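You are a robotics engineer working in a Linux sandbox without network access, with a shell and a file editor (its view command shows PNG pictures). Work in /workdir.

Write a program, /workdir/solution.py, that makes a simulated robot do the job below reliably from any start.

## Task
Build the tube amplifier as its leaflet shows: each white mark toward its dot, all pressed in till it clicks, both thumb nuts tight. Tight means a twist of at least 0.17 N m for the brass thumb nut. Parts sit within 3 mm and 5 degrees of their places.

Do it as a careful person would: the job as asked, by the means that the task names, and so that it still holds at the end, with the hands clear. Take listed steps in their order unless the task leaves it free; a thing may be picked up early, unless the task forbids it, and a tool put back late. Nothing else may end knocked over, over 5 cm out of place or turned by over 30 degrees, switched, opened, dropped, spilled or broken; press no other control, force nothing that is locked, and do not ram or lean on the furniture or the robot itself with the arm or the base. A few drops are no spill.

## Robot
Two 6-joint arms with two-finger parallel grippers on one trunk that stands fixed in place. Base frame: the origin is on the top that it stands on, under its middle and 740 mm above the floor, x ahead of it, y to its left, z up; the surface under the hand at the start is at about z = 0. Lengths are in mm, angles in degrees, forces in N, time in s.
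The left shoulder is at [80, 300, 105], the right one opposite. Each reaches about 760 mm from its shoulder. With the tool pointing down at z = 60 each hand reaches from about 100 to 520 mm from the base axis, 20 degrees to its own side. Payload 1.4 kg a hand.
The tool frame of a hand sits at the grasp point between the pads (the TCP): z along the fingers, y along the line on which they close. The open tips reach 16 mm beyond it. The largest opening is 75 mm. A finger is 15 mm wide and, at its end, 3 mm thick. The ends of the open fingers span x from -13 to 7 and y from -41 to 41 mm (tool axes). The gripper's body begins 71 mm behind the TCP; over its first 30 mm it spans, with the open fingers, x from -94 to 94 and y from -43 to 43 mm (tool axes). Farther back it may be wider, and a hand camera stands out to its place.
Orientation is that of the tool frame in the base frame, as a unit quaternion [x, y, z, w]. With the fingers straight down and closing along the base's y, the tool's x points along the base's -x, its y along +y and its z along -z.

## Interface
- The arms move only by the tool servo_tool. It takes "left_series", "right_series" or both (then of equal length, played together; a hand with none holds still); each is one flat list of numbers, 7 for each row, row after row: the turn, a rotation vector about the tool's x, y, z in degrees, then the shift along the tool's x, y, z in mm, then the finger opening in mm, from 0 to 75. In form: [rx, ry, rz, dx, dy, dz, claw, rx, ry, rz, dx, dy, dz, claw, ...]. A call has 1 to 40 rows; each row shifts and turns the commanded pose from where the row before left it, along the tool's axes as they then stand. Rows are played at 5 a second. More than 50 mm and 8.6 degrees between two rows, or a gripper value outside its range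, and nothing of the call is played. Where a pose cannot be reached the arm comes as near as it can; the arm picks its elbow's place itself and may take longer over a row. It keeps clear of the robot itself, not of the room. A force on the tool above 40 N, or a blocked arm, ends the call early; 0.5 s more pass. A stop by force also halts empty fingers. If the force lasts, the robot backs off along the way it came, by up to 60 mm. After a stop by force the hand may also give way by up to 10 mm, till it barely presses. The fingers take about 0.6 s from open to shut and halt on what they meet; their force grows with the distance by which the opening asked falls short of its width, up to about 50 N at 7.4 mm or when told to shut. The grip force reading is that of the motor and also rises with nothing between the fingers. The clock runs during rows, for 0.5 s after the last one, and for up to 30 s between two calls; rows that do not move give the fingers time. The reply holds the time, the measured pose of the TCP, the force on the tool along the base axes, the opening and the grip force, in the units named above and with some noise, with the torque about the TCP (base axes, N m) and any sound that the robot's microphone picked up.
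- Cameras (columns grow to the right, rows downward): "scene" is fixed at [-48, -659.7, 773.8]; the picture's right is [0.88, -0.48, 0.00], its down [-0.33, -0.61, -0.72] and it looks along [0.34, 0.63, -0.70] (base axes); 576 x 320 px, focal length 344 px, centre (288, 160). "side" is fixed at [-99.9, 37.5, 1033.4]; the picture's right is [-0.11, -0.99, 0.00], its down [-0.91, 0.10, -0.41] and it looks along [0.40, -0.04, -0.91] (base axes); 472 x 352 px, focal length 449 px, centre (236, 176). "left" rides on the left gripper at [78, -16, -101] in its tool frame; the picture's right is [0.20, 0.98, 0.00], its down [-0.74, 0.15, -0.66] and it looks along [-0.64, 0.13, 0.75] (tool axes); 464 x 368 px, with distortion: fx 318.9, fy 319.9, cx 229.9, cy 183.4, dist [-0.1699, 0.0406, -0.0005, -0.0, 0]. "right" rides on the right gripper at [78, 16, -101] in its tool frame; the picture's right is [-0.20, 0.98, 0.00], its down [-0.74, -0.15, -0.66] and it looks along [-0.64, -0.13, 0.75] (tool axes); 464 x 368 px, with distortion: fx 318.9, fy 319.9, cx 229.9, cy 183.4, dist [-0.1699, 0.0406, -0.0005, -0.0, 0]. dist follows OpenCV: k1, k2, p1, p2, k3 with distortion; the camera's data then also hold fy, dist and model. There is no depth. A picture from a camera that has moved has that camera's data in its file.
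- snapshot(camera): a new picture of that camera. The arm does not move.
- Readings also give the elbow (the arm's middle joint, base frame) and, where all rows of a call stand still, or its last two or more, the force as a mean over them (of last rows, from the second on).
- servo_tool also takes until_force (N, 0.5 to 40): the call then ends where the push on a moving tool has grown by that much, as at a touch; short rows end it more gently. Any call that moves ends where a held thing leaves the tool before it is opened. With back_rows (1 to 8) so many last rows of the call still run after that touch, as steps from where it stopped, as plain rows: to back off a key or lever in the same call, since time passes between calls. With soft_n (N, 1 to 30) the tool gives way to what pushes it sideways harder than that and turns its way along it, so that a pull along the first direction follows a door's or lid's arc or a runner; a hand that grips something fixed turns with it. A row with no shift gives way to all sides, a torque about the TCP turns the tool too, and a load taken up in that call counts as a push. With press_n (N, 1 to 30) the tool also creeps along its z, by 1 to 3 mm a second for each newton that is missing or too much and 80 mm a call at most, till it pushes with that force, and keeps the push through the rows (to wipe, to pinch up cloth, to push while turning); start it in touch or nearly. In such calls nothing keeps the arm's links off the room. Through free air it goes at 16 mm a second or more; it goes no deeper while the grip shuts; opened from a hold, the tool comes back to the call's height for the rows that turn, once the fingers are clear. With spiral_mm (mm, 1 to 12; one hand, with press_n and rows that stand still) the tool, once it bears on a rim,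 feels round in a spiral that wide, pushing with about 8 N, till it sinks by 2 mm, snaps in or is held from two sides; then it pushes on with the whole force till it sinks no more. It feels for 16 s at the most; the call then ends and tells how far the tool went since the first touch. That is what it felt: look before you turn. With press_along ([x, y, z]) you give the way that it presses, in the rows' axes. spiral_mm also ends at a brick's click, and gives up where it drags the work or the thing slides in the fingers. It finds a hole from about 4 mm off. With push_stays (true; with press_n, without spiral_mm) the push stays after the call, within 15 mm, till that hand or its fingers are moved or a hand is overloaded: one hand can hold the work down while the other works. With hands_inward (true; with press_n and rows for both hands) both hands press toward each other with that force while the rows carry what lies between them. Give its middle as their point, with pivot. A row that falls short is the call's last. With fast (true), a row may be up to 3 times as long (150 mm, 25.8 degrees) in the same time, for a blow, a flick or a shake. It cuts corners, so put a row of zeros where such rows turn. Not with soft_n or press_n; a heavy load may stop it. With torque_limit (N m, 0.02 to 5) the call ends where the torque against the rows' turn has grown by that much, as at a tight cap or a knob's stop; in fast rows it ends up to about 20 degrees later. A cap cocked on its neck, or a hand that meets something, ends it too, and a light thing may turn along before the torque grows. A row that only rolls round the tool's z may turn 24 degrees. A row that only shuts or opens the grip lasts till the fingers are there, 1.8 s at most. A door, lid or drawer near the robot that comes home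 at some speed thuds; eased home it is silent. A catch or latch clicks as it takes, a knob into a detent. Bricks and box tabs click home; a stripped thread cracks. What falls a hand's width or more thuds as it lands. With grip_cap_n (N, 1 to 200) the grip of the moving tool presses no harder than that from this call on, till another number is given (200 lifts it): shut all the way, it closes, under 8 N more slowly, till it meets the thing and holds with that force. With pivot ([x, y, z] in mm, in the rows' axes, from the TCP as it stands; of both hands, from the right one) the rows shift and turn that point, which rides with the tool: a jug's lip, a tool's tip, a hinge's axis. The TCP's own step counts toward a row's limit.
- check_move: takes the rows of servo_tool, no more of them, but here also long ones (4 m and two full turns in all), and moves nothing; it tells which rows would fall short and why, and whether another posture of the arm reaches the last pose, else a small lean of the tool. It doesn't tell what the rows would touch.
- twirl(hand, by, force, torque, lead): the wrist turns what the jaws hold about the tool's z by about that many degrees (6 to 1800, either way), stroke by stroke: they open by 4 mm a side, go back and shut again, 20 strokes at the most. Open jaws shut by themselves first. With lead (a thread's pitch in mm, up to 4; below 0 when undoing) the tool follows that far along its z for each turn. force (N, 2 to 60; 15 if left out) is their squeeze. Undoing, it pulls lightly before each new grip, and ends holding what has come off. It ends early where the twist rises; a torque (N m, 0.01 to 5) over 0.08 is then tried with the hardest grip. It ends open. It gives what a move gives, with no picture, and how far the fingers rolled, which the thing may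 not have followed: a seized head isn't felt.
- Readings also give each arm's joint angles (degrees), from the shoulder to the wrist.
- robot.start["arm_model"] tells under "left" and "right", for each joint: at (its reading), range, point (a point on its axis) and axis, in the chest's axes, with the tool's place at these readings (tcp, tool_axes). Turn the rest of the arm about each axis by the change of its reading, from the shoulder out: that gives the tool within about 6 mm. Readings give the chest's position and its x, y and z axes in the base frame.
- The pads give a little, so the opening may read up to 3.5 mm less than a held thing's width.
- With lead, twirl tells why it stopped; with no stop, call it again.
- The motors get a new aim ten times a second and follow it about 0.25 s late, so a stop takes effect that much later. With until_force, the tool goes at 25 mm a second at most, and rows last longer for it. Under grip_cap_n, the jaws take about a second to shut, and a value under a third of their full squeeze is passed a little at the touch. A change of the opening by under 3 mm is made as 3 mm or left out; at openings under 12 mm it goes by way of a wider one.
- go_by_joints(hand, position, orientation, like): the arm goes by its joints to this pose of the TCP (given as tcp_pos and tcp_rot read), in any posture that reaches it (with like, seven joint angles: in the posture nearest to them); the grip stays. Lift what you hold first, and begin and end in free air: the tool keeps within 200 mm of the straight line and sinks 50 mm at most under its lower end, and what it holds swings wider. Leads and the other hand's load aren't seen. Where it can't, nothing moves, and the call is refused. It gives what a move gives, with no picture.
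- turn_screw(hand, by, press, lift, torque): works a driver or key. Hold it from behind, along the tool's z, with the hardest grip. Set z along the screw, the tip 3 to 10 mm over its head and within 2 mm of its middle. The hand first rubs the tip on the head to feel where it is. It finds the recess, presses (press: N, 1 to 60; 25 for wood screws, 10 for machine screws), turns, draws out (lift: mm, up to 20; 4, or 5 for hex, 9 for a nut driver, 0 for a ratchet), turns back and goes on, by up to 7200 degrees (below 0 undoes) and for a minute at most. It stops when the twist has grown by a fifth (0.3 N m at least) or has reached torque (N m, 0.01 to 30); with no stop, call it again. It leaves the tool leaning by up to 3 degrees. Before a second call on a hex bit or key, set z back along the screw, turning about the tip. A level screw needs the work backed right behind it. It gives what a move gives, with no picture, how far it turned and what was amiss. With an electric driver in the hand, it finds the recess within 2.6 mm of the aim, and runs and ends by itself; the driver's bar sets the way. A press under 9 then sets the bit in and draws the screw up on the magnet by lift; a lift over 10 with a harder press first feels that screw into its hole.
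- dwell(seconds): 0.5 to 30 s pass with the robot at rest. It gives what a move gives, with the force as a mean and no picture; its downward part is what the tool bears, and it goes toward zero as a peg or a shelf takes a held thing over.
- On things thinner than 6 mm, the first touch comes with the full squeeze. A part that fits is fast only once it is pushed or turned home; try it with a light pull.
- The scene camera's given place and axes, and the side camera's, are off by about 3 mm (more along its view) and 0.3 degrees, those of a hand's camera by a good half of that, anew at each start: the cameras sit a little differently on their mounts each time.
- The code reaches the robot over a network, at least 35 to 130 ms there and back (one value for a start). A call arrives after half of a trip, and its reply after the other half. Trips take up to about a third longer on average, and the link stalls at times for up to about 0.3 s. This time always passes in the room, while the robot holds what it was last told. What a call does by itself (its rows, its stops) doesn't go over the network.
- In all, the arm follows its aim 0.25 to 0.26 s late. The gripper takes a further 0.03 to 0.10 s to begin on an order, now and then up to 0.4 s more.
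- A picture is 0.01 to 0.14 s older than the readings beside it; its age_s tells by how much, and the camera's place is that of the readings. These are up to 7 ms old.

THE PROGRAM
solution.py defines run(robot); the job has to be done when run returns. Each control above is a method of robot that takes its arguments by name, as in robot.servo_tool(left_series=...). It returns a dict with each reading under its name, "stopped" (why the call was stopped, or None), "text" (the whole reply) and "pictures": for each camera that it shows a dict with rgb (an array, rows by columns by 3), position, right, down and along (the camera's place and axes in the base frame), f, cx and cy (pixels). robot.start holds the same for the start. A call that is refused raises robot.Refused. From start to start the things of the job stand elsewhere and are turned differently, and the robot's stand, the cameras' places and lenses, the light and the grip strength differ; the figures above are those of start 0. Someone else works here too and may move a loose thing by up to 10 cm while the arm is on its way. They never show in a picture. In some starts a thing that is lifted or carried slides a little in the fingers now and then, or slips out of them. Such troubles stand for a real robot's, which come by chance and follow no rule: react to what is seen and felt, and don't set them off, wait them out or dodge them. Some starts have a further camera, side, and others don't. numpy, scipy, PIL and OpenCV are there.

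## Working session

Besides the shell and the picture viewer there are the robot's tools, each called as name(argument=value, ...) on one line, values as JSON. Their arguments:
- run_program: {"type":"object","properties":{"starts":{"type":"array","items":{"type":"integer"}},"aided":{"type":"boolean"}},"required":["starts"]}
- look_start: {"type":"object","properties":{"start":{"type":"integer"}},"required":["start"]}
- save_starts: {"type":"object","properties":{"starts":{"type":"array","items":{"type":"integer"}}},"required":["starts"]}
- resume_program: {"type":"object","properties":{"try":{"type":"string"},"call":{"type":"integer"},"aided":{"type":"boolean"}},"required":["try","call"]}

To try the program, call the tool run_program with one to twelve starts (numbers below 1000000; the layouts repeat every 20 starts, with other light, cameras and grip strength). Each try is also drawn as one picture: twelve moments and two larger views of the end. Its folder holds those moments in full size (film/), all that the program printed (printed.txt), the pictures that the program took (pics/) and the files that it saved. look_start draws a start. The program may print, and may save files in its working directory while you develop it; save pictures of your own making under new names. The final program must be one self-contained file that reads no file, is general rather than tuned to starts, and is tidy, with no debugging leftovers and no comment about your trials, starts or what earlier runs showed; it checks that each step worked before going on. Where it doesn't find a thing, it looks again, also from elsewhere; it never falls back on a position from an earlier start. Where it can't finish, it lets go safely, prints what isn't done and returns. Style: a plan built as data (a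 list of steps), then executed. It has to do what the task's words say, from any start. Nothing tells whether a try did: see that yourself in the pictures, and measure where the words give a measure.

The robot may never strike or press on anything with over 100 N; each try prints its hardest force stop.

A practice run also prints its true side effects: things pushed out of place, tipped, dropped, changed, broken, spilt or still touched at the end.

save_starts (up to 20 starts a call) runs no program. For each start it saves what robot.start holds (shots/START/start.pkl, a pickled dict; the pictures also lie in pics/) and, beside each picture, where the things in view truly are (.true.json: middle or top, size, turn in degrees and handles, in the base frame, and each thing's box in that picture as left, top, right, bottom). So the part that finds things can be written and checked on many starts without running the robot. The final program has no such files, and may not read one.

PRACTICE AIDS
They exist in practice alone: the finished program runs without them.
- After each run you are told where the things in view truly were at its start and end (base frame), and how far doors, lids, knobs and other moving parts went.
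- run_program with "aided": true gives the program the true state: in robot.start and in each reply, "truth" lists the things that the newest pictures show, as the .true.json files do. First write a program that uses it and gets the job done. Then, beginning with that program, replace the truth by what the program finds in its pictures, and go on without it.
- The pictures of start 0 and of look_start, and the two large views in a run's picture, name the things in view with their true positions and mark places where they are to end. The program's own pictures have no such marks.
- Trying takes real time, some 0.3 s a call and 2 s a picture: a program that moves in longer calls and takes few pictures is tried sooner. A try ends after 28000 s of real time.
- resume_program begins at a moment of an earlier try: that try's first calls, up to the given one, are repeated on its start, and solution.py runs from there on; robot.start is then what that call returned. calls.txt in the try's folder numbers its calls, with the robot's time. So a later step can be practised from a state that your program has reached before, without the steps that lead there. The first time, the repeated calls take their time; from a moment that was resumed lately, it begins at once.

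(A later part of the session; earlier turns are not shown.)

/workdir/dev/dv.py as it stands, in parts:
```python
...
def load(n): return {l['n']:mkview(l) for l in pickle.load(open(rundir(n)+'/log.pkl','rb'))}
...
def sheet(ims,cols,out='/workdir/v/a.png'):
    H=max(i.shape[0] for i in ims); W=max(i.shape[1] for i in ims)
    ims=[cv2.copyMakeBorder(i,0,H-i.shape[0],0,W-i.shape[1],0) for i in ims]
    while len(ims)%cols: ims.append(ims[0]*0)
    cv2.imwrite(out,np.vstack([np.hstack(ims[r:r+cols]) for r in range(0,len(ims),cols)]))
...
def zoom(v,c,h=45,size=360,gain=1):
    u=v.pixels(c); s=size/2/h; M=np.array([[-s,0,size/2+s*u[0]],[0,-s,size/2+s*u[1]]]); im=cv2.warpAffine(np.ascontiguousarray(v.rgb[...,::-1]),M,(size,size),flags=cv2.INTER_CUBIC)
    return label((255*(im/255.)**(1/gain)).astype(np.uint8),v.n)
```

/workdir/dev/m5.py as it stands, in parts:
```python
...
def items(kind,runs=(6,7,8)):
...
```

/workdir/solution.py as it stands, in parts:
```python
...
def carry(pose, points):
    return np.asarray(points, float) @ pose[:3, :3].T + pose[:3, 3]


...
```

```bash
cd /workdir && for d in runs/019_*; do echo $d $(stat -c '%y' $d/solution.py $d/log.pkl $d/film.png | cut -c12-19) $(tail -1 $d/out.txt); done; sed -n '/^1055/,/^1082/p' runs/029_start2/io.txt | cut -c1-175; ./p <<'E'
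V=load(29); ims=[]
for n,v in V.items():
    if n in (725,818,858,866,872,927,1018,1058,1066,1074,1081): ims.append(zoom(v,carry(v.tool,[1,0,14]),75,300,1.2))
sheet(ims,6)
E
```

```text
runs/019_start1 11:07:52 11:09:24 00:00:00 [50] real 91 cpu 10
runs/019_start14 11:08:14 11:08:15 00:00:00 [0] real 0 cpu 0
runs/019_start2 11:07:52 11:09:24 00:00:00 [50] real 91 cpu 10
runs/019_start3 11:07:53 11:09:25 00:00:00 [50] real 91 cpu 11
runs/019_start5 11:07:52 11:09:23 00:00:00 [50] real 89 cpu 10
runs/019_start9 11:08:14 11:09:42 00:00:00 [50] real 88 cpu 11
1055 1418.2 servo left 2 {} [361.6, 95.4, 201.0] F [0.2, 0.3, 0.0] M [-0.03, 0.02, 0.05] g 40.5 0.0
1056 1419.2 servo left 2 {} [364.8, 107.6, 198.4] F [2.0, -1.8, 0.9] M [-0.03, 0.0, -0.01] g 40.5 0.1
1057 1423.0 servo left 16 {} [356.4, 105.4, 196.9] F [-0.3, 1.1, -0.5] M [-0.09, 0.0, -0.01] g 40.5 0.1
1058 snapshot left
1059 1424.0 servo left 1 {} [359.2, 102.1, 197.1] F [-2.1, 1.6, -1.8] M [-0.04, -0.01, 0.0] g 40.5 0.0
1060 1424.8 servo left 1 {} [360.0, 98.4, 197.8] F [2.0, -0.9, 0.8] M [-0.08, -0.06, -0.04] g 40.5 0.0
1061 1426.2 servo left 3 {} [360.3, 98.1, 197.6] F [-1.7, 1.7, 0.4] M [-0.12, -0.04, -0.04] g 23.8 51.6
1062 1429.8 servo left 15 {'torque_limit': 0.26} [362.5, 95.9, 200.2] F [-7.6, 1.1, -6.4] M [-0.16, -0.44, 0.0] g 23.0 51.7
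1063 1431.5 servo left 2 {} [361.9, 95.0, 200.5] F [-0.2, 0.2, 0.5] M [-0.02, 0.0, -0.02] g 40.0 0.1
1064 1432.5 servo left 2 {} [363.0, 108.9, 198.8] F [4.1, -1.2, 2.7] M [0.0, 0.08, -0.01] g 40.0 0.0
1065 1436.3 servo left 16 {} [356.6, 104.9, 196.7] F [-1.1, 1.0, -1.7] M [-0.06, 0.02, 0.0] g 40.0 0.2
1066 snapshot left
1067 1437.2 servo left 1 {} [359.1, 102.5, 197.6] F [-1.6, 2.1, -1.1] M [-0.06, 0.05, -0.05] g 40.0 0.1
1068 1438.0 servo left 1 {} [359.2, 99.5, 198.0] F [-1.2, 2.4, -1.8] M [-0.01, 0.0, -0.03] g 40.0 0.0
1069 1439.4 servo left 3 {} [359.8, 98.1, 198.2] F [-1.2, 2.1, 0.0] M [-0.3, -0.16, -0.04] g 24.8 51.7
1070 1444.4 servo left 15 {'torque_limit': 0.26} [361.7, 96.1, 201.1] F [3.4, -0.4, 2.5] M [0.02, 0.03, -0.13] g 23.0 51.5 stopped in row 15 (left hand): the torque grew by th
1071 1445.6 servo left 2 {} [361.9, 96.4, 200.9] F [1.0, -0.8, 1.5] M [-0.02, 0.02, -0.06] g 40.0 0.1
1072 1446.6 servo left 2 {} [364.8, 99.5, 200.4] F [-5.6, 2.0, -4.0] M [-0.1, -0.04, 0.04] g 40.0 0.1
1073 1450.2 servo left 15 {} [361.3, 99.9, 197.9] F [0.0, -0.2, -0.9] M [0.01, -0.03, 0.0] g 40.0 0.1
1074 snapshot left
1075 1451.2 servo left 1 {} [360.3, 98.2, 198.0] F [-0.2, 1.0, -0.4] M [0.01, -0.04, -0.01] g 40.0 0.1
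1076 1452.6 servo left 3 {} [359.9, 98.2, 198.1] F [-0.9, 1.3, -0.8] M [-0.18, -0.09, -0.03] g 24.8 51.9
1077 1453.6 servo left 15 {'torque_limit': 0.26} [361.0, 98.8, 198.1] F [-1.6, 2.6, -0.7] M [-0.13, -0.09, -0.06] g 24.8 52.2 stopped in row 2 (left hand): the torque grew by 
1078 1454.8 servo left 2 {} [361.1, 98.6, 198.1] F [-1.0, 1.1, -0.3] M [-0.02, 0.0, -0.01] g 39.8 0.0
1079 1455.6 servo left 1 {} [360.4, 98.3, 198.3] F [3.8, -3.3, 4.0] M [-0.01, 0.07, -0.04] g 39.8 0.1
1080 1456.6 servo left 2 {} [360.1, 99.8, 199.8] F [2.5, -2.6, 2.7] M [0.01, 0.07, 0.0] g 39.8 0.1
1081 snapshot left
1082 1458.3 servo left 4 {} [360.2, 99.4, 223.1] F [3.5, -2.6, 4.1] M [-0.1, 0.01, -0.06] g 39.8 0.1
```

View /workdir/v/a.png

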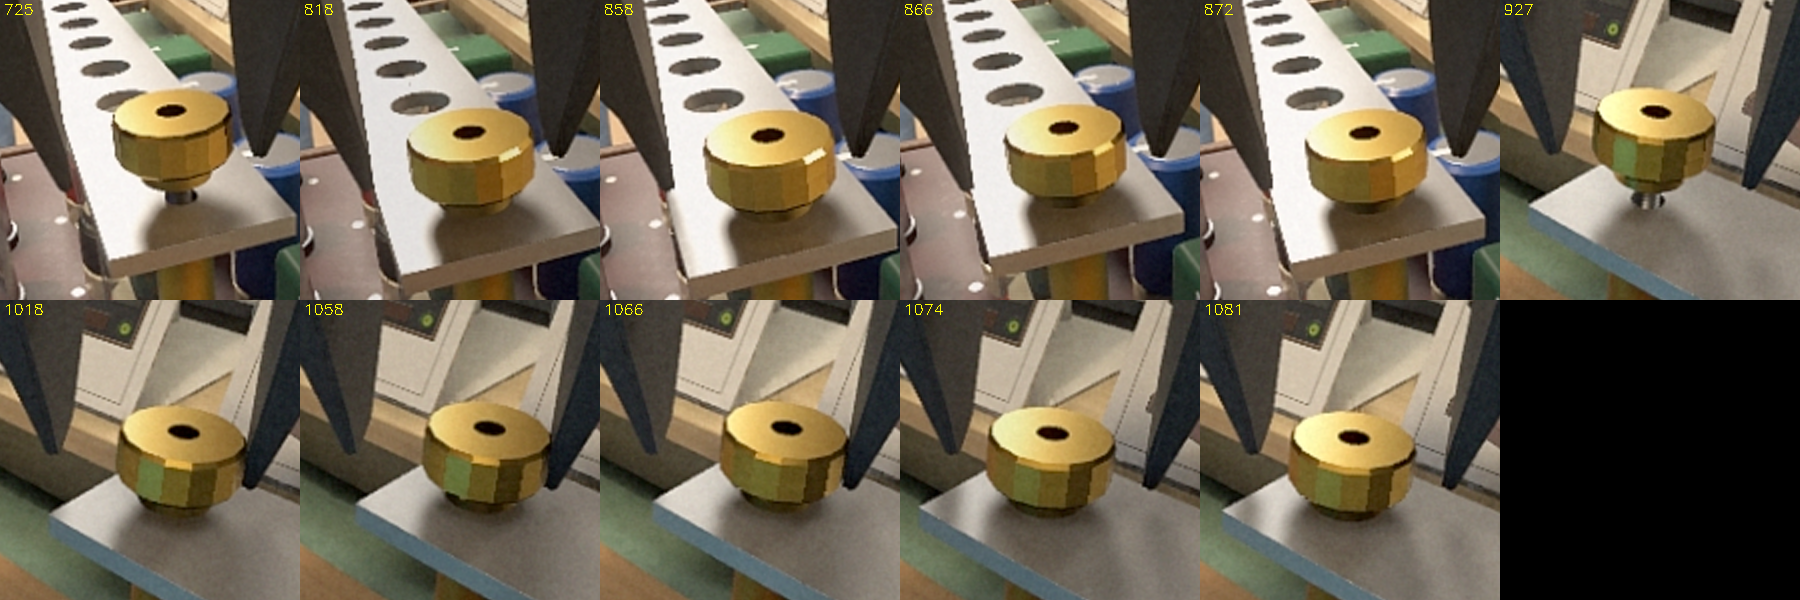

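```bash
cd /workdir; ls; wc -l src/*.py dev/*.py; cat build.sh; cat src/a_base.py src/b_arm.py
```

```text
__pycache__
build.sh
dev
mont.py
p
pics
runs
shots
solution.py
src
start0
up.py
v
   124 src/a_base.py
   233 src/b_arm.py
   247 src/c_view.py
   107 src/d_chassis.py
   132 src/e_parts.py
   141 src/e_search.py
    91 src/f_space.py
   176 src/g_bench.py
   272 src/h_hands.py
   163 src/i_guard.py
   105 src/j_nuts.py
    32 dev/ba1.py
    17 dev/ba2.py
    44 dev/ba3.py
    15 dev/ba4.py
    37 dev/ba5.py
    36 dev/cam.py
   122 dev/dv.py
    38 dev/edge0.py
    27 dev/ex.py
    16 dev/g1.py
    70 dev/hooks.py
    15 dev/k1.py
    10 dev/k2.py
    29 dev/kin.py
  1791 dev/lib.py
    22 dev/m1.py
    14 dev/m2.py
     8 dev/m3.py
     5 dev/m4.py
    56 dev/m5.py
     4 dev/slots.py
     4 dev/sub.py
     5 dev/t1.py
    20 dev/t2.py
    11 dev/t3.py
    16 dev/t4.py
    29 dev/x0.py
    24 dev/x1.py
    27 dev/x2.py
    18 dev/x3.py
    14 dev/x4.py
    20 dev/x5.py
     8 dev/x6.py
     8 dev/y1.py
    17 dev/y2.py
     9 dev/y3.py
     6 dev/y4.py
  4435 total
#!/bin/bash
# build.sh [files after src/[a-y]*.py]; "final" = no hooks
cd /workdir
if [ "$1" = final ]; then cat src/[a-z]_*.py > solution.py; else cat src/[a-y]_*.py "${@:-src/z_run.py}" dev/hooks.py > solution.py; fi
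cat src/[a-y]_*.py > dev/lib.py; python3 -m py_compile solution.py
"""Builds the tube amplifier of the leaflet with two soft arms and their hand cameras.

The arms' readings are off by degrees, so each arm is first calibrated on the chassis, whose
shape is known. Every part is found by its outline, and steered into its place by a picture
that shows the part and the chassis together. Lengths are in mm, angles in degrees.
"""
import functools
import itertools
from dataclasses import dataclass, replace

import cv2
import numpy as np
from scipy.sparse.csgraph import dijkstra
from scipy.spatial.transform import Rotation

UP = np.array([0.0, 0.0, 1.0])
HANDS = ("left", "right")


class Trouble(Exception):
    """A step did not go as it should."""


class Stopped(Trouble):
    """A move ended early."""


# ---------------------------------------------------------------- geometry

def turn(vector):
    """The rotation matrix of a rotation vector."""
    return cv2.Rodrigues(np.radians(np.asarray(vector, float)))[0]


def angles(rotation):
    """The rotation vector of a rotation matrix."""
    skew = (rotation - rotation.T)[[2, 0, 1], [1, 2, 0]] / 2
    sine, cosine = np.linalg.norm(skew), (np.trace(rotation) - 1) / 2
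    if cosine < -0.9:
        return Rotation.from_matrix(rotation).as_rotvec(degrees=True)
    return np.degrees(skew * (np.arctan2(sine, cosine) / sine if sine > 1e-9 else 1.0))


def frame(place=(0, 0, 0), rotation=np.eye(3)):
    pose = np.eye(4)
    pose[:3, :3], pose[:3, 3] = rotation, place
    return pose


def upright(place, yaw=0.0):
    return frame(place, turn(UP * yaw))


def tool_pose(place, yaw, lean):
    """Fingers down, closing level, and leaning away from the camera's side by lean."""
    return frame(place, turn(UP * yaw) @ turn([0, -lean, 0]) @ np.diag([-1.0, 1.0, -1.0]))


def inverse(pose):
    return frame(-pose[:3, 3] @ pose[:3, :3], pose[:3, :3].T)


def carry(pose, points):
    return np.asarray(points, float) @ pose[:3, :3].T + pose[:3, 3]


def shifted(pose, shift):
    return frame(pose[:3, 3] + shift, pose[:3, :3])


def nudged(pose, step):
    """The pose shifted by step[:3] and turned about its own origin by step[3:]."""
    return frame(pose[:3, 3] + step[:3], turn(step[3:]) @ pose[:3, :3])


def gap(start, end):
    """The step that nudges start into end."""
    return np.r_[end[:3, 3] - start[:3, 3], angles(end[:3, :3] @ start[:3, :3].T)]


def between(start, end, shift, swing):
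    """Poses from start (left out) to end, at most shift and swing apart."""
    step = gap(start, end)
    count = int(max(np.linalg.norm(step[:3]) / shift, np.linalg.norm(step[3:]) / swing)) + 1
    return [nudged(start, step * (i + 1) / count) for i in range(count)]


def unit(vector):
    return vector / np.linalg.norm(vector)


def wrap(angle):
    return (angle + 180.0) % 360.0 - 180.0


def bearing(vector):
    return float(np.degrees(np.arctan2(vector[1], vector[0])))


def yaw_of(pose):
    """The heading of an upright thing or of a hand whose fingers close level."""
    return wrap(bearing(pose[:3, 1]) - 90.0)


def lean_of(pose):
    return float(np.degrees(np.arctan2(-pose[2, 0], -pose[2, 2])))


def tilt_of(pose):
    return float(np.degrees(np.arccos(np.clip(pose[2, 2], -1, 1))))


def minimise(misses, values, rounds=4, outlier=3.0):
    """Gauss-Newton on misses that are scaled to their deviations; large ones count less."""
    values = np.array(values, float)
    for done in range(rounds):
        miss = misses(values)
        slopes = np.array([misses(values + step) - miss for step in np.eye(len(values)) * 0.01]).T
        slopes *= 100.0
        weights = outlier / np.maximum(np.abs(miss), outlier) if done else np.ones(len(miss))
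        values -= np.linalg.lstsq(slopes * np.sqrt(weights)[:, None], miss * np.sqrt(weights))[0]
    return values


# ---------------------------------------------------------------- the arms

class Chain:
    """The kinematics of one arm, with a model of how its readings err."""

    # Joint offsets, sag of the three pitch joints, shift and turn of the base and of the camera.
    SPREAD = np.repeat([0.7, 3.0, 0.7, 3.0, 0.7, 1.8, 0.2], 3)
    # The joints' springs in N m per radian.
    STIFFNESS = np.array([85.0, 85.0, 85.0, 11.0, 11.0, 11.0])

    def __init__(self, model, chest):
        self.used = [i for i, axis in enumerate(model["axis"]) if any(axis)]
        self.home = np.array(model["at"])[self.used]
        self.limits = np.array(model["range"])[self.used]
        self.points = carry(chest, np.array(model["point"])[self.used])
        axes = np.array(model["axis"])[self.used] @ chest[:3, :3].T
        self.axes = axes / np.linalg.norm(axes, axis=1, keepdims=True)
        tool_axes = Rotation.from_matrix(np.array(model["tool_axes"]).T).as_matrix()
        self.tool = chest @ frame(model["tcp"], tool_axes)
        self.home_jacobian = self.forward(self.home)[1]
        self.errors = np.zeros(len(self.SPREAD))
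        self.guess = self.home

    def forward(self, joints):
        """The tool's pose and its Jacobian."""
        rotation, shift, points, axes = np.eye(3), np.zeros(3), [], []
        for point, axis, angle in zip(self.points, self.axes, joints - self.home):
            points.append(rotation @ point + shift)
            axes.append(rotation @ axis)
            rotation = rotation @ turn(axis * angle)
            shift = points[-1] - rotation @ point
        pose = frame(shift, rotation) @ self.tool
        axes, self.pivots = np.array(axes), np.array(points)
        return pose, np.vstack([np.radians(np.cross(axes, pose[:3, 3] - points)).T, axes.T])

    def solve(self, pose):
        """Joint angles for a pose, whatever their limits, or None."""
        for start in (self.guess, self.home):
            joints = start.copy()
            for _ in range(25):
                reached, jacobian = self.forward(joints)
                miss = gap(reached, pose)
                if np.abs(miss).max() < 0.02:
                    if self.margin(joints) > 0:
                        self.guess = joints
                    return joints
                step = np.linalg.solve(jacobian.T @ jacobian + 1e-3 * np.eye(6), jacobian.T @ miss)
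                joints = joints + step * min(1.0, 20.0 / np.abs(step).max())
        return None

    def margin(self, joints):
        if joints is None:
            return -90.0
        return min((joints - self.limits[:, 0]).min(), (self.limits[:, 1] - joints).min())

    def offsets(self, jacobian, errors):
        offsets = errors[:6].copy()
        offsets[1:4] += errors[6:9] * (self.home_jacobian - jacobian)[2, 1:4] / np.radians(300.0)
        return offsets

    def footing(self, errors):
        """The base's displacement, given that the TCP is read about right at the start."""
        drift = self.home_jacobian[:3] @ errors[:6]
        return nudged(frame(self.tool[:3, 3]), errors[9:15]) @ frame(-self.tool[:3, 3] - drift)

    def correction(self, joints, errors=None):
        """The transform that takes a read pose to the true one."""
        errors = self.errors if errors is None else errors
        read, jacobian = self.forward(joints)
        true = self.forward(joints + self.offsets(jacobian, errors))[0]
        return self.footing(errors) @ true @ inverse(read)

    def mount(self, nominal, errors=None):
        """The camera's pose in the tool's frame."""
        return nudged(nominal, (self.errors if errors is None else errors)[15:])

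    def joints_for(self, pose):
        """What the joints read when the tool truly is at this pose, or None."""
        joints = self.solve(inverse(self.footing(self.errors)) @ pose)
        if joints is None:
            return None
        return joints - self.offsets(self.forward(joints)[1], self.errors)

    def reaches(self, pose, margin=2.5):
        """Whether the joints allow the pose, and the hand stays off its own upper arm."""
        if self.margin(self.joints_for(pose)) < margin:
            return False
        upper_arm = np.linspace(self.pivots[1] - 100 * UP, self.pivots[1], 4)
        upper_arm = np.vstack([upper_arm, np.linspace(self.pivots[1], self.pivots[2], 10)])
        hand = carry(pose, [(78, 0, -101), (0, 0, 0)])
        return np.linalg.norm(upper_arm[:, None] - hand, axis=2).min() > 80

    def wound(self, joints, lever, force):
        """How far a force, at a lever from the TCP, winds the joints' springs."""
        jacobian = self.forward(joints + self.errors[:6])[1]
        torque = np.degrees(jacobian[:3]).T @ force + jacobian[3:].T @ np.cross(lever, force)
        return np.degrees(torque / 1000 / self.STIFFNESS)

    def loaded(self, aim, lever, force):
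        """The aim that makes the hand, resting at aim, push with just this force."""
        joints = self.solve(aim)
        if joints is None:
            raise Trouble("a pose is out of reach")
        wound = self.forward(joints + self.wound(joints, lever, force))[0]
        return wound @ inverse(self.forward(joints)[0]) @ aim


class Link:
    """The robot, its newest reply and what it has heard."""

    def __init__(self, robot):
        self.robot, self.reply, self.sounds = robot, robot.start, []

    def call(self, control, **arguments):
        reply = getattr(self.robot, control)(**arguments)
        self.sounds += [line for line in reply["text"].splitlines() if line.startswith("heard")]
        return reply

    def play(self, aims, rest=0, **options):
        """Sends the commanded poses of one or both arms as rows."""
        count = max(map(len, aims.values())) + rest
        for first in range(0, count, 40):
            series = {}
            for arm, poses in aims.items():
                rows = series[arm.name + "_series"] = []
                for index in range(first, min(first + 40, count)):
                    aim = poses[index] if index < len(poses) else arm.aim
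                    step, arm.aim = inverse(arm.aim) @ aim, aim
                    rows += np.round([*angles(step[:3, :3]), *step[:3, 3], arm.claw], 4).tolist()
            try:
                self.reply = self.call("servo_tool", **series, **options)
                stopped = self.reply["stopped"] or next(
                    (line for line in self.reply["text"].splitlines() if "out of reach" in line), None)
            except self.robot.Refused as refusal:
                stopped = str(refusal)
            if stopped:
                for arm in aims:
                    arm.aim = arm.reading
                raise Stopped(stopped)

    def heard(self, sound):
        return any(sound in line for line in self.sounds)


class Arm:
    """Moves one hand through true poses."""

    OPEN = 75.0

    def __init__(self, link, name):
        self.link, self.name, start = link, name, link.robot.start
        chest = frame(start["chest position"], np.array(start["chest axes"]).T)
        self.chain = Chain(start["arm_model"][name], chest)
        self.base = self.chain.points[0]
        self.side = np.sign(self.base[1])
        self.rest = np.array([260.0, self.base[1], 210.0])
        self.aim = self.reading
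        self.claw = self.OPEN
        # The camera's given place is off by a shift that stays the same in the base frame.
        camera = picture_pose(start["pictures"][name])
        self.lens = frame((78, -16 * self.side, -101), (inverse(self.reading) @ camera)[:3, :3])
        self.misplaced = (camera - self.reading @ self.lens)[:3, 3]
        self.part = self.hold = self.taken = None
        self.middle = 0.0

    def read(self, quantity):
        return np.array(self.link.reply["%s_%s" % (self.name, quantity)], float)

    @property
    def reading(self):
        return frame(self.read("tcp_pos"), Rotation.from_quat(self.read("tcp_rot")).as_matrix())

    @property
    def joints(self):
        return self.read("joint angles")[self.chain.used]

    @property
    def pose(self):
        return self.chain.correction(self.joints) @ self.reading

    @property
    def opening(self):
        return float(self.read("opening"))

    def as_read(self, pose):
        joints = self.chain.joints_for(pose)
        if joints is None:
            raise Trouble("a pose is out of the %s arm's reach" % self.name)
        return inverse(self.chain.correction(joints)) @ pose

    def play(self, aims, rest=0, **options):
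        self.link.play({self: aims}, rest, **options)

    def aims_through(self, poses, step=20.0, swing=6.0):
        aims = [self.aim]
        for pose in poses:
            aims += between(aims[-1], self.as_read(pose), step, swing)
        return aims[1:]

    def move(self, *poses, step=20.0, rest=0):
        """Goes through true poses in straight lines."""
        self.play(self.aims_through(poses, step), rest)

    def nudge(self, change, step=20.0, rest=0):
        """Shifts and turns the commanded pose."""
        change = np.r_[change, np.zeros(6 - len(change))]
        self.play(between(self.aim, nudged(self.aim, change), step, 6.0), rest)

    def settle(self, pose, within=0.8, tries=5):
        """Works against the joints' friction till the hand is at the pose."""
        for _ in range(tries):
            miss = gap(self.pose, pose)
            if np.linalg.norm(miss[:3]) < within and np.linalg.norm(miss[3:]) < 0.8:
                break
            self.nudge(miss * [0.8, 0.8, 0.6, 0.6, 0.6, 0.6])

    def fingers(self, opening, rest=2, **options):
        self.claw = float(np.clip(opening, 0.0, self.OPEN))
        self.play([], rest, **options)

    def look(self):
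        """A picture of the hand's camera, placed by the calibrated readings."""
        view = View(self.link.call("snapshot", camera=self.name)["pictures"][self.name])
        view.hand, view.joints, view.opening = self.name, self.joints, self.opening
        view.reading = shifted(view.pose, -self.misplaced) @ inverse(self.lens)
        self.place(view)
        return view

    def place(self, view, errors=None):
        view.mount = self.chain.mount(self.lens, errors)
        view.pose = self.chain.correction(view.joints, errors) @ view.reading @ view.mount
```

```bash
cd /workdir; cat src/c_view.py src/d_chassis.py
```

```text
# ---------------------------------------------------------------- pictures and outlines

def picture_pose(picture):
    axes = np.array([picture["right"], picture["down"], picture["along"]]).T
    return frame(picture["position"], Rotation.from_matrix(axes).as_matrix())


# A finger's corners in the tool's frame: x, distance outward from its pad, z.
FINGER = np.array([(7, 0, 16), (7, 3, 16), (-3, 0, 16), (-3, 3, 16), (7, 0, -20), (7, 10, -20),
                   (-38, 0, -20), (-38, 10, -20), (7, 17, -40), (-58, 17, -40), (-58, 0, -40),
                   (7, 0, -68), (7, 29, -68), (-92, 0, -68), (-92, 36, -62)], float)
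RAIL_Z = -68.0


class View:
    """One picture with its camera."""

    def __init__(self, picture):
        self.rgb = np.asarray(picture["rgb"])
        self.image = cv2.GaussianBlur(self.rgb.astype(np.float32), (0, 0), 0.8)
        self.focal = np.array([picture["f"], picture.get("fy", picture["f"])])
        self.centre = np.array([picture["cx"], picture["cy"]])
        self.dist = np.array(picture.get("dist", np.zeros(5)), float)
        self.pose = picture_pose(picture)
        self.hand = self.joints = self.opening = self.reading = self.mount = None
        self.memory = {}

    @property
    def eye(self):
        return self.pose[:3, 3]

    @property
    def tool(self):
        return self.pose @ inverse(self.mount)

    def bend(self, flat):
        k1, k2, p1, p2, k3 = self.dist
        x, y = flat[..., 0], flat[..., 1]
        r2 = x * x + y * y
        skew = np.stack([2 * p1 * x * y + p2 * (r2 + 2 * x * x),
                         p1 * (r2 + 2 * y * y) + 2 * p2 * x * y], -1)
        return (1 + r2 * (k1 + r2 * (k2 + r2 * k3)))[..., None], skew

    def pixels(self, points, pose=None):
        pose = self.pose if pose is None else pose
        local = (np.asarray(points, float) - pose[:3, 3]) @ pose[:3, :3]
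        flat = np.clip(local[..., :2] / np.maximum(local[..., 2:], 1.0), -1.6, 1.6)
        scale, skew = self.bend(flat)
        return (flat * scale + skew) * self.focal + self.centre

    def rays(self, pixels):
        """Lines of sight in the camera's frame."""
        flat = bent = (np.asarray(pixels, float) - self.centre) / self.focal
        for _ in range(10):
            scale, skew = self.bend(flat)
            flat = (bent - skew) / scale
        return np.concatenate([flat, np.ones_like(flat[..., :1])], -1)

    def at_height(self, pixels, height):
        rays = self.rays(pixels) @ self.pose[:3, :3].T
        return self.eye + rays * (height - self.eye[2]) / np.minimum(rays[..., 2:], -1e-3)

    def finger_mask(self):
        """Which pixels show something else than the hand itself."""
        mask = np.ones(self.rgb.shape[:2], np.uint8)
        solids = [np.array([(x, y, z) for x in (-94, 7) for y in np.linspace(-75, 75, 13)
                            for z in (RAIL_Z, -110)])]
        for side in (-1, 1):
            corners = (FINGER + [0, self.opening / 2, 0]) * [1, side, 1]
            solids += [corners[:8], corners[4:11], corners[[4, 6, 8, 9, 10, 11, 12, 13, 14]]]
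        for solid in solids:
            hull = cv2.convexHull(np.round(self.pixels(solid, self.mount)).astype(np.int32))
            cv2.fillConvexPoly(mask, hull, 0)
        mask[[0, -1]] = mask[:, [0, -1]] = 0
        return cv2.erode(mask, np.ones((7, 7), np.uint8)) > 0

    def shows(self, pixels):
        return lookup(self.kept(View.finger_mask), pixels)

    def kept(self, function, *arguments):
        """What a function makes of this view, worked out only once."""
        key = (function, *arguments)
        if key not in self.memory:
            self.memory[key] = function(self, *arguments)
        return self.memory[key]

    def colours(self, pixels):
        flat = np.asarray(pixels, np.float32).reshape(-1, pixels.shape[-2], 2)
        colours = cv2.remap(self.image, flat, None, cv2.INTER_CUBIC, borderMode=cv2.BORDER_REPLICATE)
        return colours.reshape(*pixels.shape[:-1], 3)

    def edges(self, points, tangents, reach, pose=None):
        """The nearest strong edge across each outline point: its pixel, normal and strength."""
        start = self.pixels(points, pose)
        along = self.pixels(points + 0.2 * tangents, pose) - start
        along /= np.linalg.norm(along, axis=1, keepdims=True) + 1e-9
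        normal = along[:, ::-1] * [1, -1]
        steps = np.arange(-reach - 1.25, reach + 1.3, 0.25)
        line = start[:, None] + normal[:, None] * steps[:, None]
        profile = sum(self.colours(line + k * along[:, None]) for k in (-1.5, 0, 1.5)) / 3
        slope = np.linalg.norm(profile[:, 8:] - profile[:, :-8], axis=2)
        steps = steps[4:-4]
        peak = (slope[:, 1:-1] >= slope[:, :-2]) & (slope[:, 1:-1] >= slope[:, 2:])
        merit = peak * slope[:, 1:-1] / (1 + (steps[1:-1] / (0.7 * reach)) ** 2)
        best = merit.argmax(1)
        rows = np.arange(len(best))
        level = profile[rows, best + 5].mean(1)
        strength = peak[rows, best] * slope[rows, best + 1] / (12 + 0.12 * level)
        return start + normal * steps[best + 1, None], normal, strength


def lookup(table, pixels):
    """A table's entries at pixels; those outside get its border's."""
    x = np.clip(np.rint(pixels[..., 0]), 0, table.shape[1] - 1).astype(int)
    y = np.clip(np.rint(pixels[..., 1]), 0, table.shape[0] - 1).astype(int)
    return table[y, x]


def arc(centre, radius, middle=0.0, half=180.0, spacing=3.0):
    """Points and tangents of a level arc."""
    count = max(4, int(np.radians(2 * half) * radius / spacing))
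    turns = np.radians(middle + half * (2 * (np.arange(count) + 0.5) / count - 1))
    x, y, zero = np.cos(turns), np.sin(turns), np.zeros(count)
    return np.c_[centre[0] + radius * x, centre[1] + radius * y, centre[2] + zero, -y, x, zero]


def stroke(start, end, spacing=3.0):
    """Points and tangents of a straight line."""
    start, end = np.array(start, float), np.array(end, float)
    length = np.linalg.norm(end - start)
    count = max(1, int(length / spacing))
    points = start + (end - start) * ((np.arange(count) + 0.5) / count)[:, None]
    return np.c_[points, np.tile((end - start) / length, (count, 1))]


def flanks(eye, centre, radius, low, high, spacing=3.0):
    """The two sides of an upright cylinder as the eye sees them."""
    toward = eye[:2] - centre[:2]
    half = np.degrees(np.arccos(min(1.0, radius / np.linalg.norm(toward))))
    sides = [np.r_[centre[:2], 0] + turn(UP * (bearing(toward) + s * half))[:, 0] * radius
             for s in (-1, 1)]
    return np.vstack([stroke(side + UP * low, side + UP * high, spacing) for side in sides])


def near_rim(eye, centre, radius, half=80.0, spacing=3.0):
    return arc(centre, radius, bearing(eye[:2] - centre[:2]), half, spacing)


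def far_rim(eye, centre, radius, half=85.0, spacing=3.0):
    return arc(centre, radius, bearing(eye[:2] - centre[:2]) + 180, half, spacing)


def hidden(eye, points, pillars):
    """Which points lie behind upright cylinders (x, y, radius, low, high)."""
    covered = np.zeros(points.shape[:-1], bool)
    sight = points - eye
    square = (sight[..., :2] ** 2).sum(-1) + 1e-9
    for x, y, radius, low, high in pillars:
        nearest = sight[..., :2] @ ([x, y] - eye[:2]) / square
        spread = nearest ** 2 - (np.sum(([x, y] - eye[:2]) ** 2) - radius ** 2) / square
        half = np.sqrt(np.maximum(spread, 0))
        enter, leave = np.maximum(nearest - half, 0), np.minimum(nearest + half, 1)
        first, last = eye[2] + sight[..., 2] * enter, eye[2] + sight[..., 2] * leave
        covered |= ((leave > enter) & (np.minimum(first, last) < high)
                    & (np.maximum(first, last) > low))
    return covered


@dataclass
class Fit:
    pose: np.ndarray
    support: float = 0.0
    count: int = 0
    weight: np.ndarray = None


def fit_outline(view, pose, outline, spread, reaches, pillars=(), spots=None, prior=None):
    """Moves a thing from pose till its outline lies on the picture's edges.

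    outline(eye) gives points and tangents in the thing's frame. spread tells how far the thing
    may lie from the prior pose: six deviations, or a whitening matrix. spots pairs points of
    the thing with the pixels that may show them.
    """
    prior = pose if prior is None else prior
    whiten = np.diag(1 / np.asarray(spread, float)) if np.ndim(spread) == 1 else spread
    marks, blobs = spots if spots and len(spots[1]) else (np.zeros((0, 3)), np.zeros((1, 2)))
    fit = Fit(pose)
    for reach in reaches:
        shape = outline(carry(inverse(fit.pose), view.eye))
        points = carry(fit.pose, shape[:, :3])
        seen = view.shows(view.pixels(points)) & ~hidden(view.eye, points, pillars)
        if seen.sum() < 8:
            return Fit(pose)
        found, normal, strength = view.edges(points[seen], shape[seen, 3:] @ fit.pose[:3, :3].T,
                                             reach)
        trust = np.clip(strength - 0.3, 0, 1)
        apart = np.linalg.norm(view.pixels(carry(fit.pose, marks))[:, None] - blobs, axis=2)
        close = apart.min(1) < 1.5 * reach
        model = np.vstack([shape[seen, :3], marks[close], marks[close]])
        found = np.vstack([found] + [blobs[apart.argmin(1)[close]]] * 2)
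        normal = np.vstack([normal, np.repeat(np.eye(2), close.sum(), 0)])
        trust = np.r_[trust, np.full(2 * close.sum(), 10.0)]

        def misses(moved):
            return ((view.pixels(carry(moved, model)) - found) * normal).sum(1)

        steps = np.eye(6) * 0.01
        slopes = np.array([misses(nudged(fit.pose, step)) for step in steps]).T
        slopes = (slopes - misses(fit.pose)[:, None]) / 0.01
        for _ in range(5):
            miss = misses(fit.pose)
            weights = trust / (1 + (miss / (0.25 * reach)) ** 2) / (0.4 + 0.2 * reach) ** 2
            fit.weight = slopes.T @ (slopes * weights[:, None])
            pull = slopes.T @ (weights * miss) + whiten.T @ whiten @ gap(prior, fit.pose)
            fit.pose = nudged(fit.pose, -np.linalg.solve(fit.weight + whiten.T @ whiten, pull))
        on_edge = (np.abs(misses(fit.pose)) < 1.0) & (trust > 0.2)
        fit.count = int(on_edge.sum())
        fit.support = float(on_edge.mean())
    return fit


def white_dots(view):
    """The pixels of small white spots on a reddish ground."""
    light = view.image.min(2)
    ground = cv2.morphologyEx(light, cv2.MORPH_OPEN,
                              cv2.getStructuringElement(cv2.MORPH_ELLIPSE, (25, 25)))
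    ground = np.minimum(ground, cv2.medianBlur(light.astype(np.uint8), 31))
    peak = cv2.dilate(light, np.ones((5, 5), np.uint8))
    bright = (light > (peak + ground) / 2) & (peak > 1.5 * ground + 20)
    dots = []
    for x, y, w, h, area in cv2.connectedComponentsWithStats(bright.astype(np.uint8))[2][1:]:
        window = np.s_[y - 3:y + h + 3, x - 3:x + w + 3]
        if (not 8 <= area <= 450 or area < 0.58 * w * h or max(w, h) > 2.4 * min(w, h)
                or min(x, y) < 3 or light[window].shape != (h + 6, w + 6)):
            continue
        patch = view.image[window]
        ring = np.r_[patch[0], patch[-1], patch[:, 0], patch[:, -1]]
        around, top = np.median(ring, 0), light[window].max()
        if (around[0] < 1.1 * around[1]
                or np.percentile(ring.min(1), 92) > 0.7 * around.min() + 0.3 * top):
            continue
        mass = np.clip((light[window] - around.min()) / (top - around.min()) * 2.5 - 0.75, 0, 1)
        rows, columns = np.mgrid[window]
        dots.append([(mass * columns).sum() / mass.sum(), (mass * rows).sum() / mass.sum()])
    return np.array(dots).reshape(-1, 2)


# ---------------------------------------------------------------- the chassis

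# The kit's measures. The chassis' frame lies on its top at the middle socket, x to the rear.
MAT_Z, RACK_Z, DECK_Z = 9.0, 25.5, 60.2
DOTS = np.array([(32, 115, 0), (39, 40, 0), (39, -40, 0), (32, -115, 0), (-21, 65, 0), (-21, 0, 0),
                 (-21, -65, 0), (-42.5, 125, 0), (-42.5, -125, 0)], float)
SOCKETS = [(60, 115), (60, 40), (60, -40), (60, -115), (0, 65), (0, 0), (0, -65)]
COLLARS = [(-61.5, 56), (-61.5, 0), (-61.5, -56)]
SHAFTS = [(-63.3, 125), (-63.3, -125)]
POSTS = [(0, 125), (0, -125)]
SOCKET_R, SOCKET_Z = 16.75, 14.6
FLANGE_R, FLANGE_Z, COLLAR_R, COLLAR_Z = 16.0, 6.75, 11.35, 18.85
SHAFT_R, SHAFT_Z = 2.8, 15.3
POST_R, POST_Z, STUD_R, STUD_Z = 6.9, 114.0, 3.0, 126.0


def chassis_outline(eye, covered=()):
    """The edges of the sockets, collars and posts; covered names those that hold a part."""
    shapes = []
    for socket in SOCKETS:
        shapes += [near_rim(eye, np.r_[socket, 0], SOCKET_R, 70),
                   flanks(eye, np.array(socket), SOCKET_R, 2, SOCKET_Z - 2)]
        if socket not in covered:
            shapes.append(far_rim(eye, np.r_[socket, SOCKET_Z], SOCKET_R))
    for collar in COLLARS:
        shapes.append(near_rim(eye, np.r_[collar, FLANGE_Z], FLANGE_R, 100))
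        if collar not in covered:
            shapes.append(arc(np.r_[collar, COLLAR_Z], COLLAR_R))
    shapes += [flanks(eye, np.array(post), POST_R, 8, POST_Z - 5, 8) for post in POSTS]
    return np.vstack(shapes)


def chassis_guesses(view, dots):
    """Poses of the chassis that put three or more of its dots on dots in the picture."""
    flat = view.at_height(dots, DECK_Z)
    near = np.linalg.norm(flat - view.eye, axis=1) < 480
    dots, seen, known = dots[near], flat[near, :2] @ [1, 1j], DOTS[:, :2] @ [1, 1j]
    matches = {}
    for i, j in itertools.combinations(range(len(seen)), 2):
        for a, b in itertools.permutations(range(len(known)), 2):
            factor = (seen[i] - seen[j]) / (known[a] - known[b])
            if abs(abs(factor) - 1) > 0.3 or abs(np.angle(factor, deg=True)) > 50:
                continue
            origin = seen[i] - factor * known[a]
            apart = np.abs((known * factor + origin)[:, None] - seen)
            pairs = tuple((k, apart[k].argmin()) for k in np.flatnonzero(apart.min(1) < 11))
            if len(pairs) >= 3:
                matches[pairs] = upright([origin.real, origin.imag, DECK_Z],
                                         np.angle(factor, deg=True))
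    guesses = []
    for pairs in sorted(matches, key=len, reverse=True)[:25]:
        marks, blobs = (list(indices) for indices in zip(*pairs))

        def misses(step):
            moved = view.pixels(carry(nudged(matches[pairs], step), DOTS[marks]))
            return np.r_[(moved - dots[blobs]).ravel() / 0.5, step / [99, 99, 20, 4, 4, 99]]

        step = minimise(misses, np.zeros(6), 6, 1.0)
        pose = nudged(matches[pairs], step)
        apart = np.linalg.norm(view.pixels(carry(pose, DOTS))[:, None] - dots, axis=2).min(1)
        if tilt_of(pose) < 12:
            guesses.append(((apart < 1.5).sum() - np.abs(misses(step)).sum() / 50, pose))
    return [pose for _, pose in sorted(guesses, key=lambda guess: -guess[0])[:3]]


def find_chassis(view, pillars=(), covered=()):
    """The chassis' pose as this view has it, with no earlier knowledge; or None."""
    dots = white_dots(view)
    fits = [fit_outline(view, pose, lambda eye: chassis_outline(eye, covered),
                        [30, 30, 20, 4, 4, 10], (5, 3, 2), pillars, (DOTS, dots))
            for pose in chassis_guesses(view, dots)]
    fits = [fit for fit in fits if fit.support > 0.55 and fit.count > 70]
    return max(fits, key=lambda fit: fit.count, default=None)


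def track_chassis(view, pose, doubt=1.0, pillars=(), covered=()):
    """The chassis' pose as this view has it, near a known one; or None."""
    fit = fit_outline(view, pose, lambda eye: chassis_outline(eye, covered),
                      doubt * np.array([2, 2, 1.5, 0.4, 0.4, 0.5]), (8 * doubt ** 0.5, 5, 3, 2),
                      pillars, (DOTS, white_dots(view)))
    return fit if fit.support > 0.55 and fit.count > 30 else None


def calibrate(arms, sightings):
    """Fits the arms' error models and the chassis' pose to views of the chassis."""
    size = len(Chain.SPREAD)
    first = sightings[0][0].pose @ sightings[0][1]

    def misses(values):
        chassis = upright([*values[-3:-1], DECK_Z], values[-1])
        errors = dict(zip(HANDS, values[:-3].reshape(2, size)))
        parts = [errors[hand] / Chain.SPREAD for hand in HANDS]
        for view, seen in sightings:
            arms[view.hand].place(view, errors[view.hand])
            parts.append(gap(view.pose, chassis @ inverse(seen)) / ([0.7] * 3 + [0.18] * 3))
        return np.concatenate(parts)

    start = np.r_[[*arms["left"].chain.errors, *arms["right"].chain.errors], first[:2, 3],
                  yaw_of(first)]
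    values = minimise(misses, start)
    for hand, errors in zip(HANDS, values[:-3].reshape(2, size)):
        arms[hand].chain.errors = errors
    for view, _ in sightings:
        arms[view.hand].place(view)
    return upright([*values[-3:-1], DECK_Z], values[-1])
```

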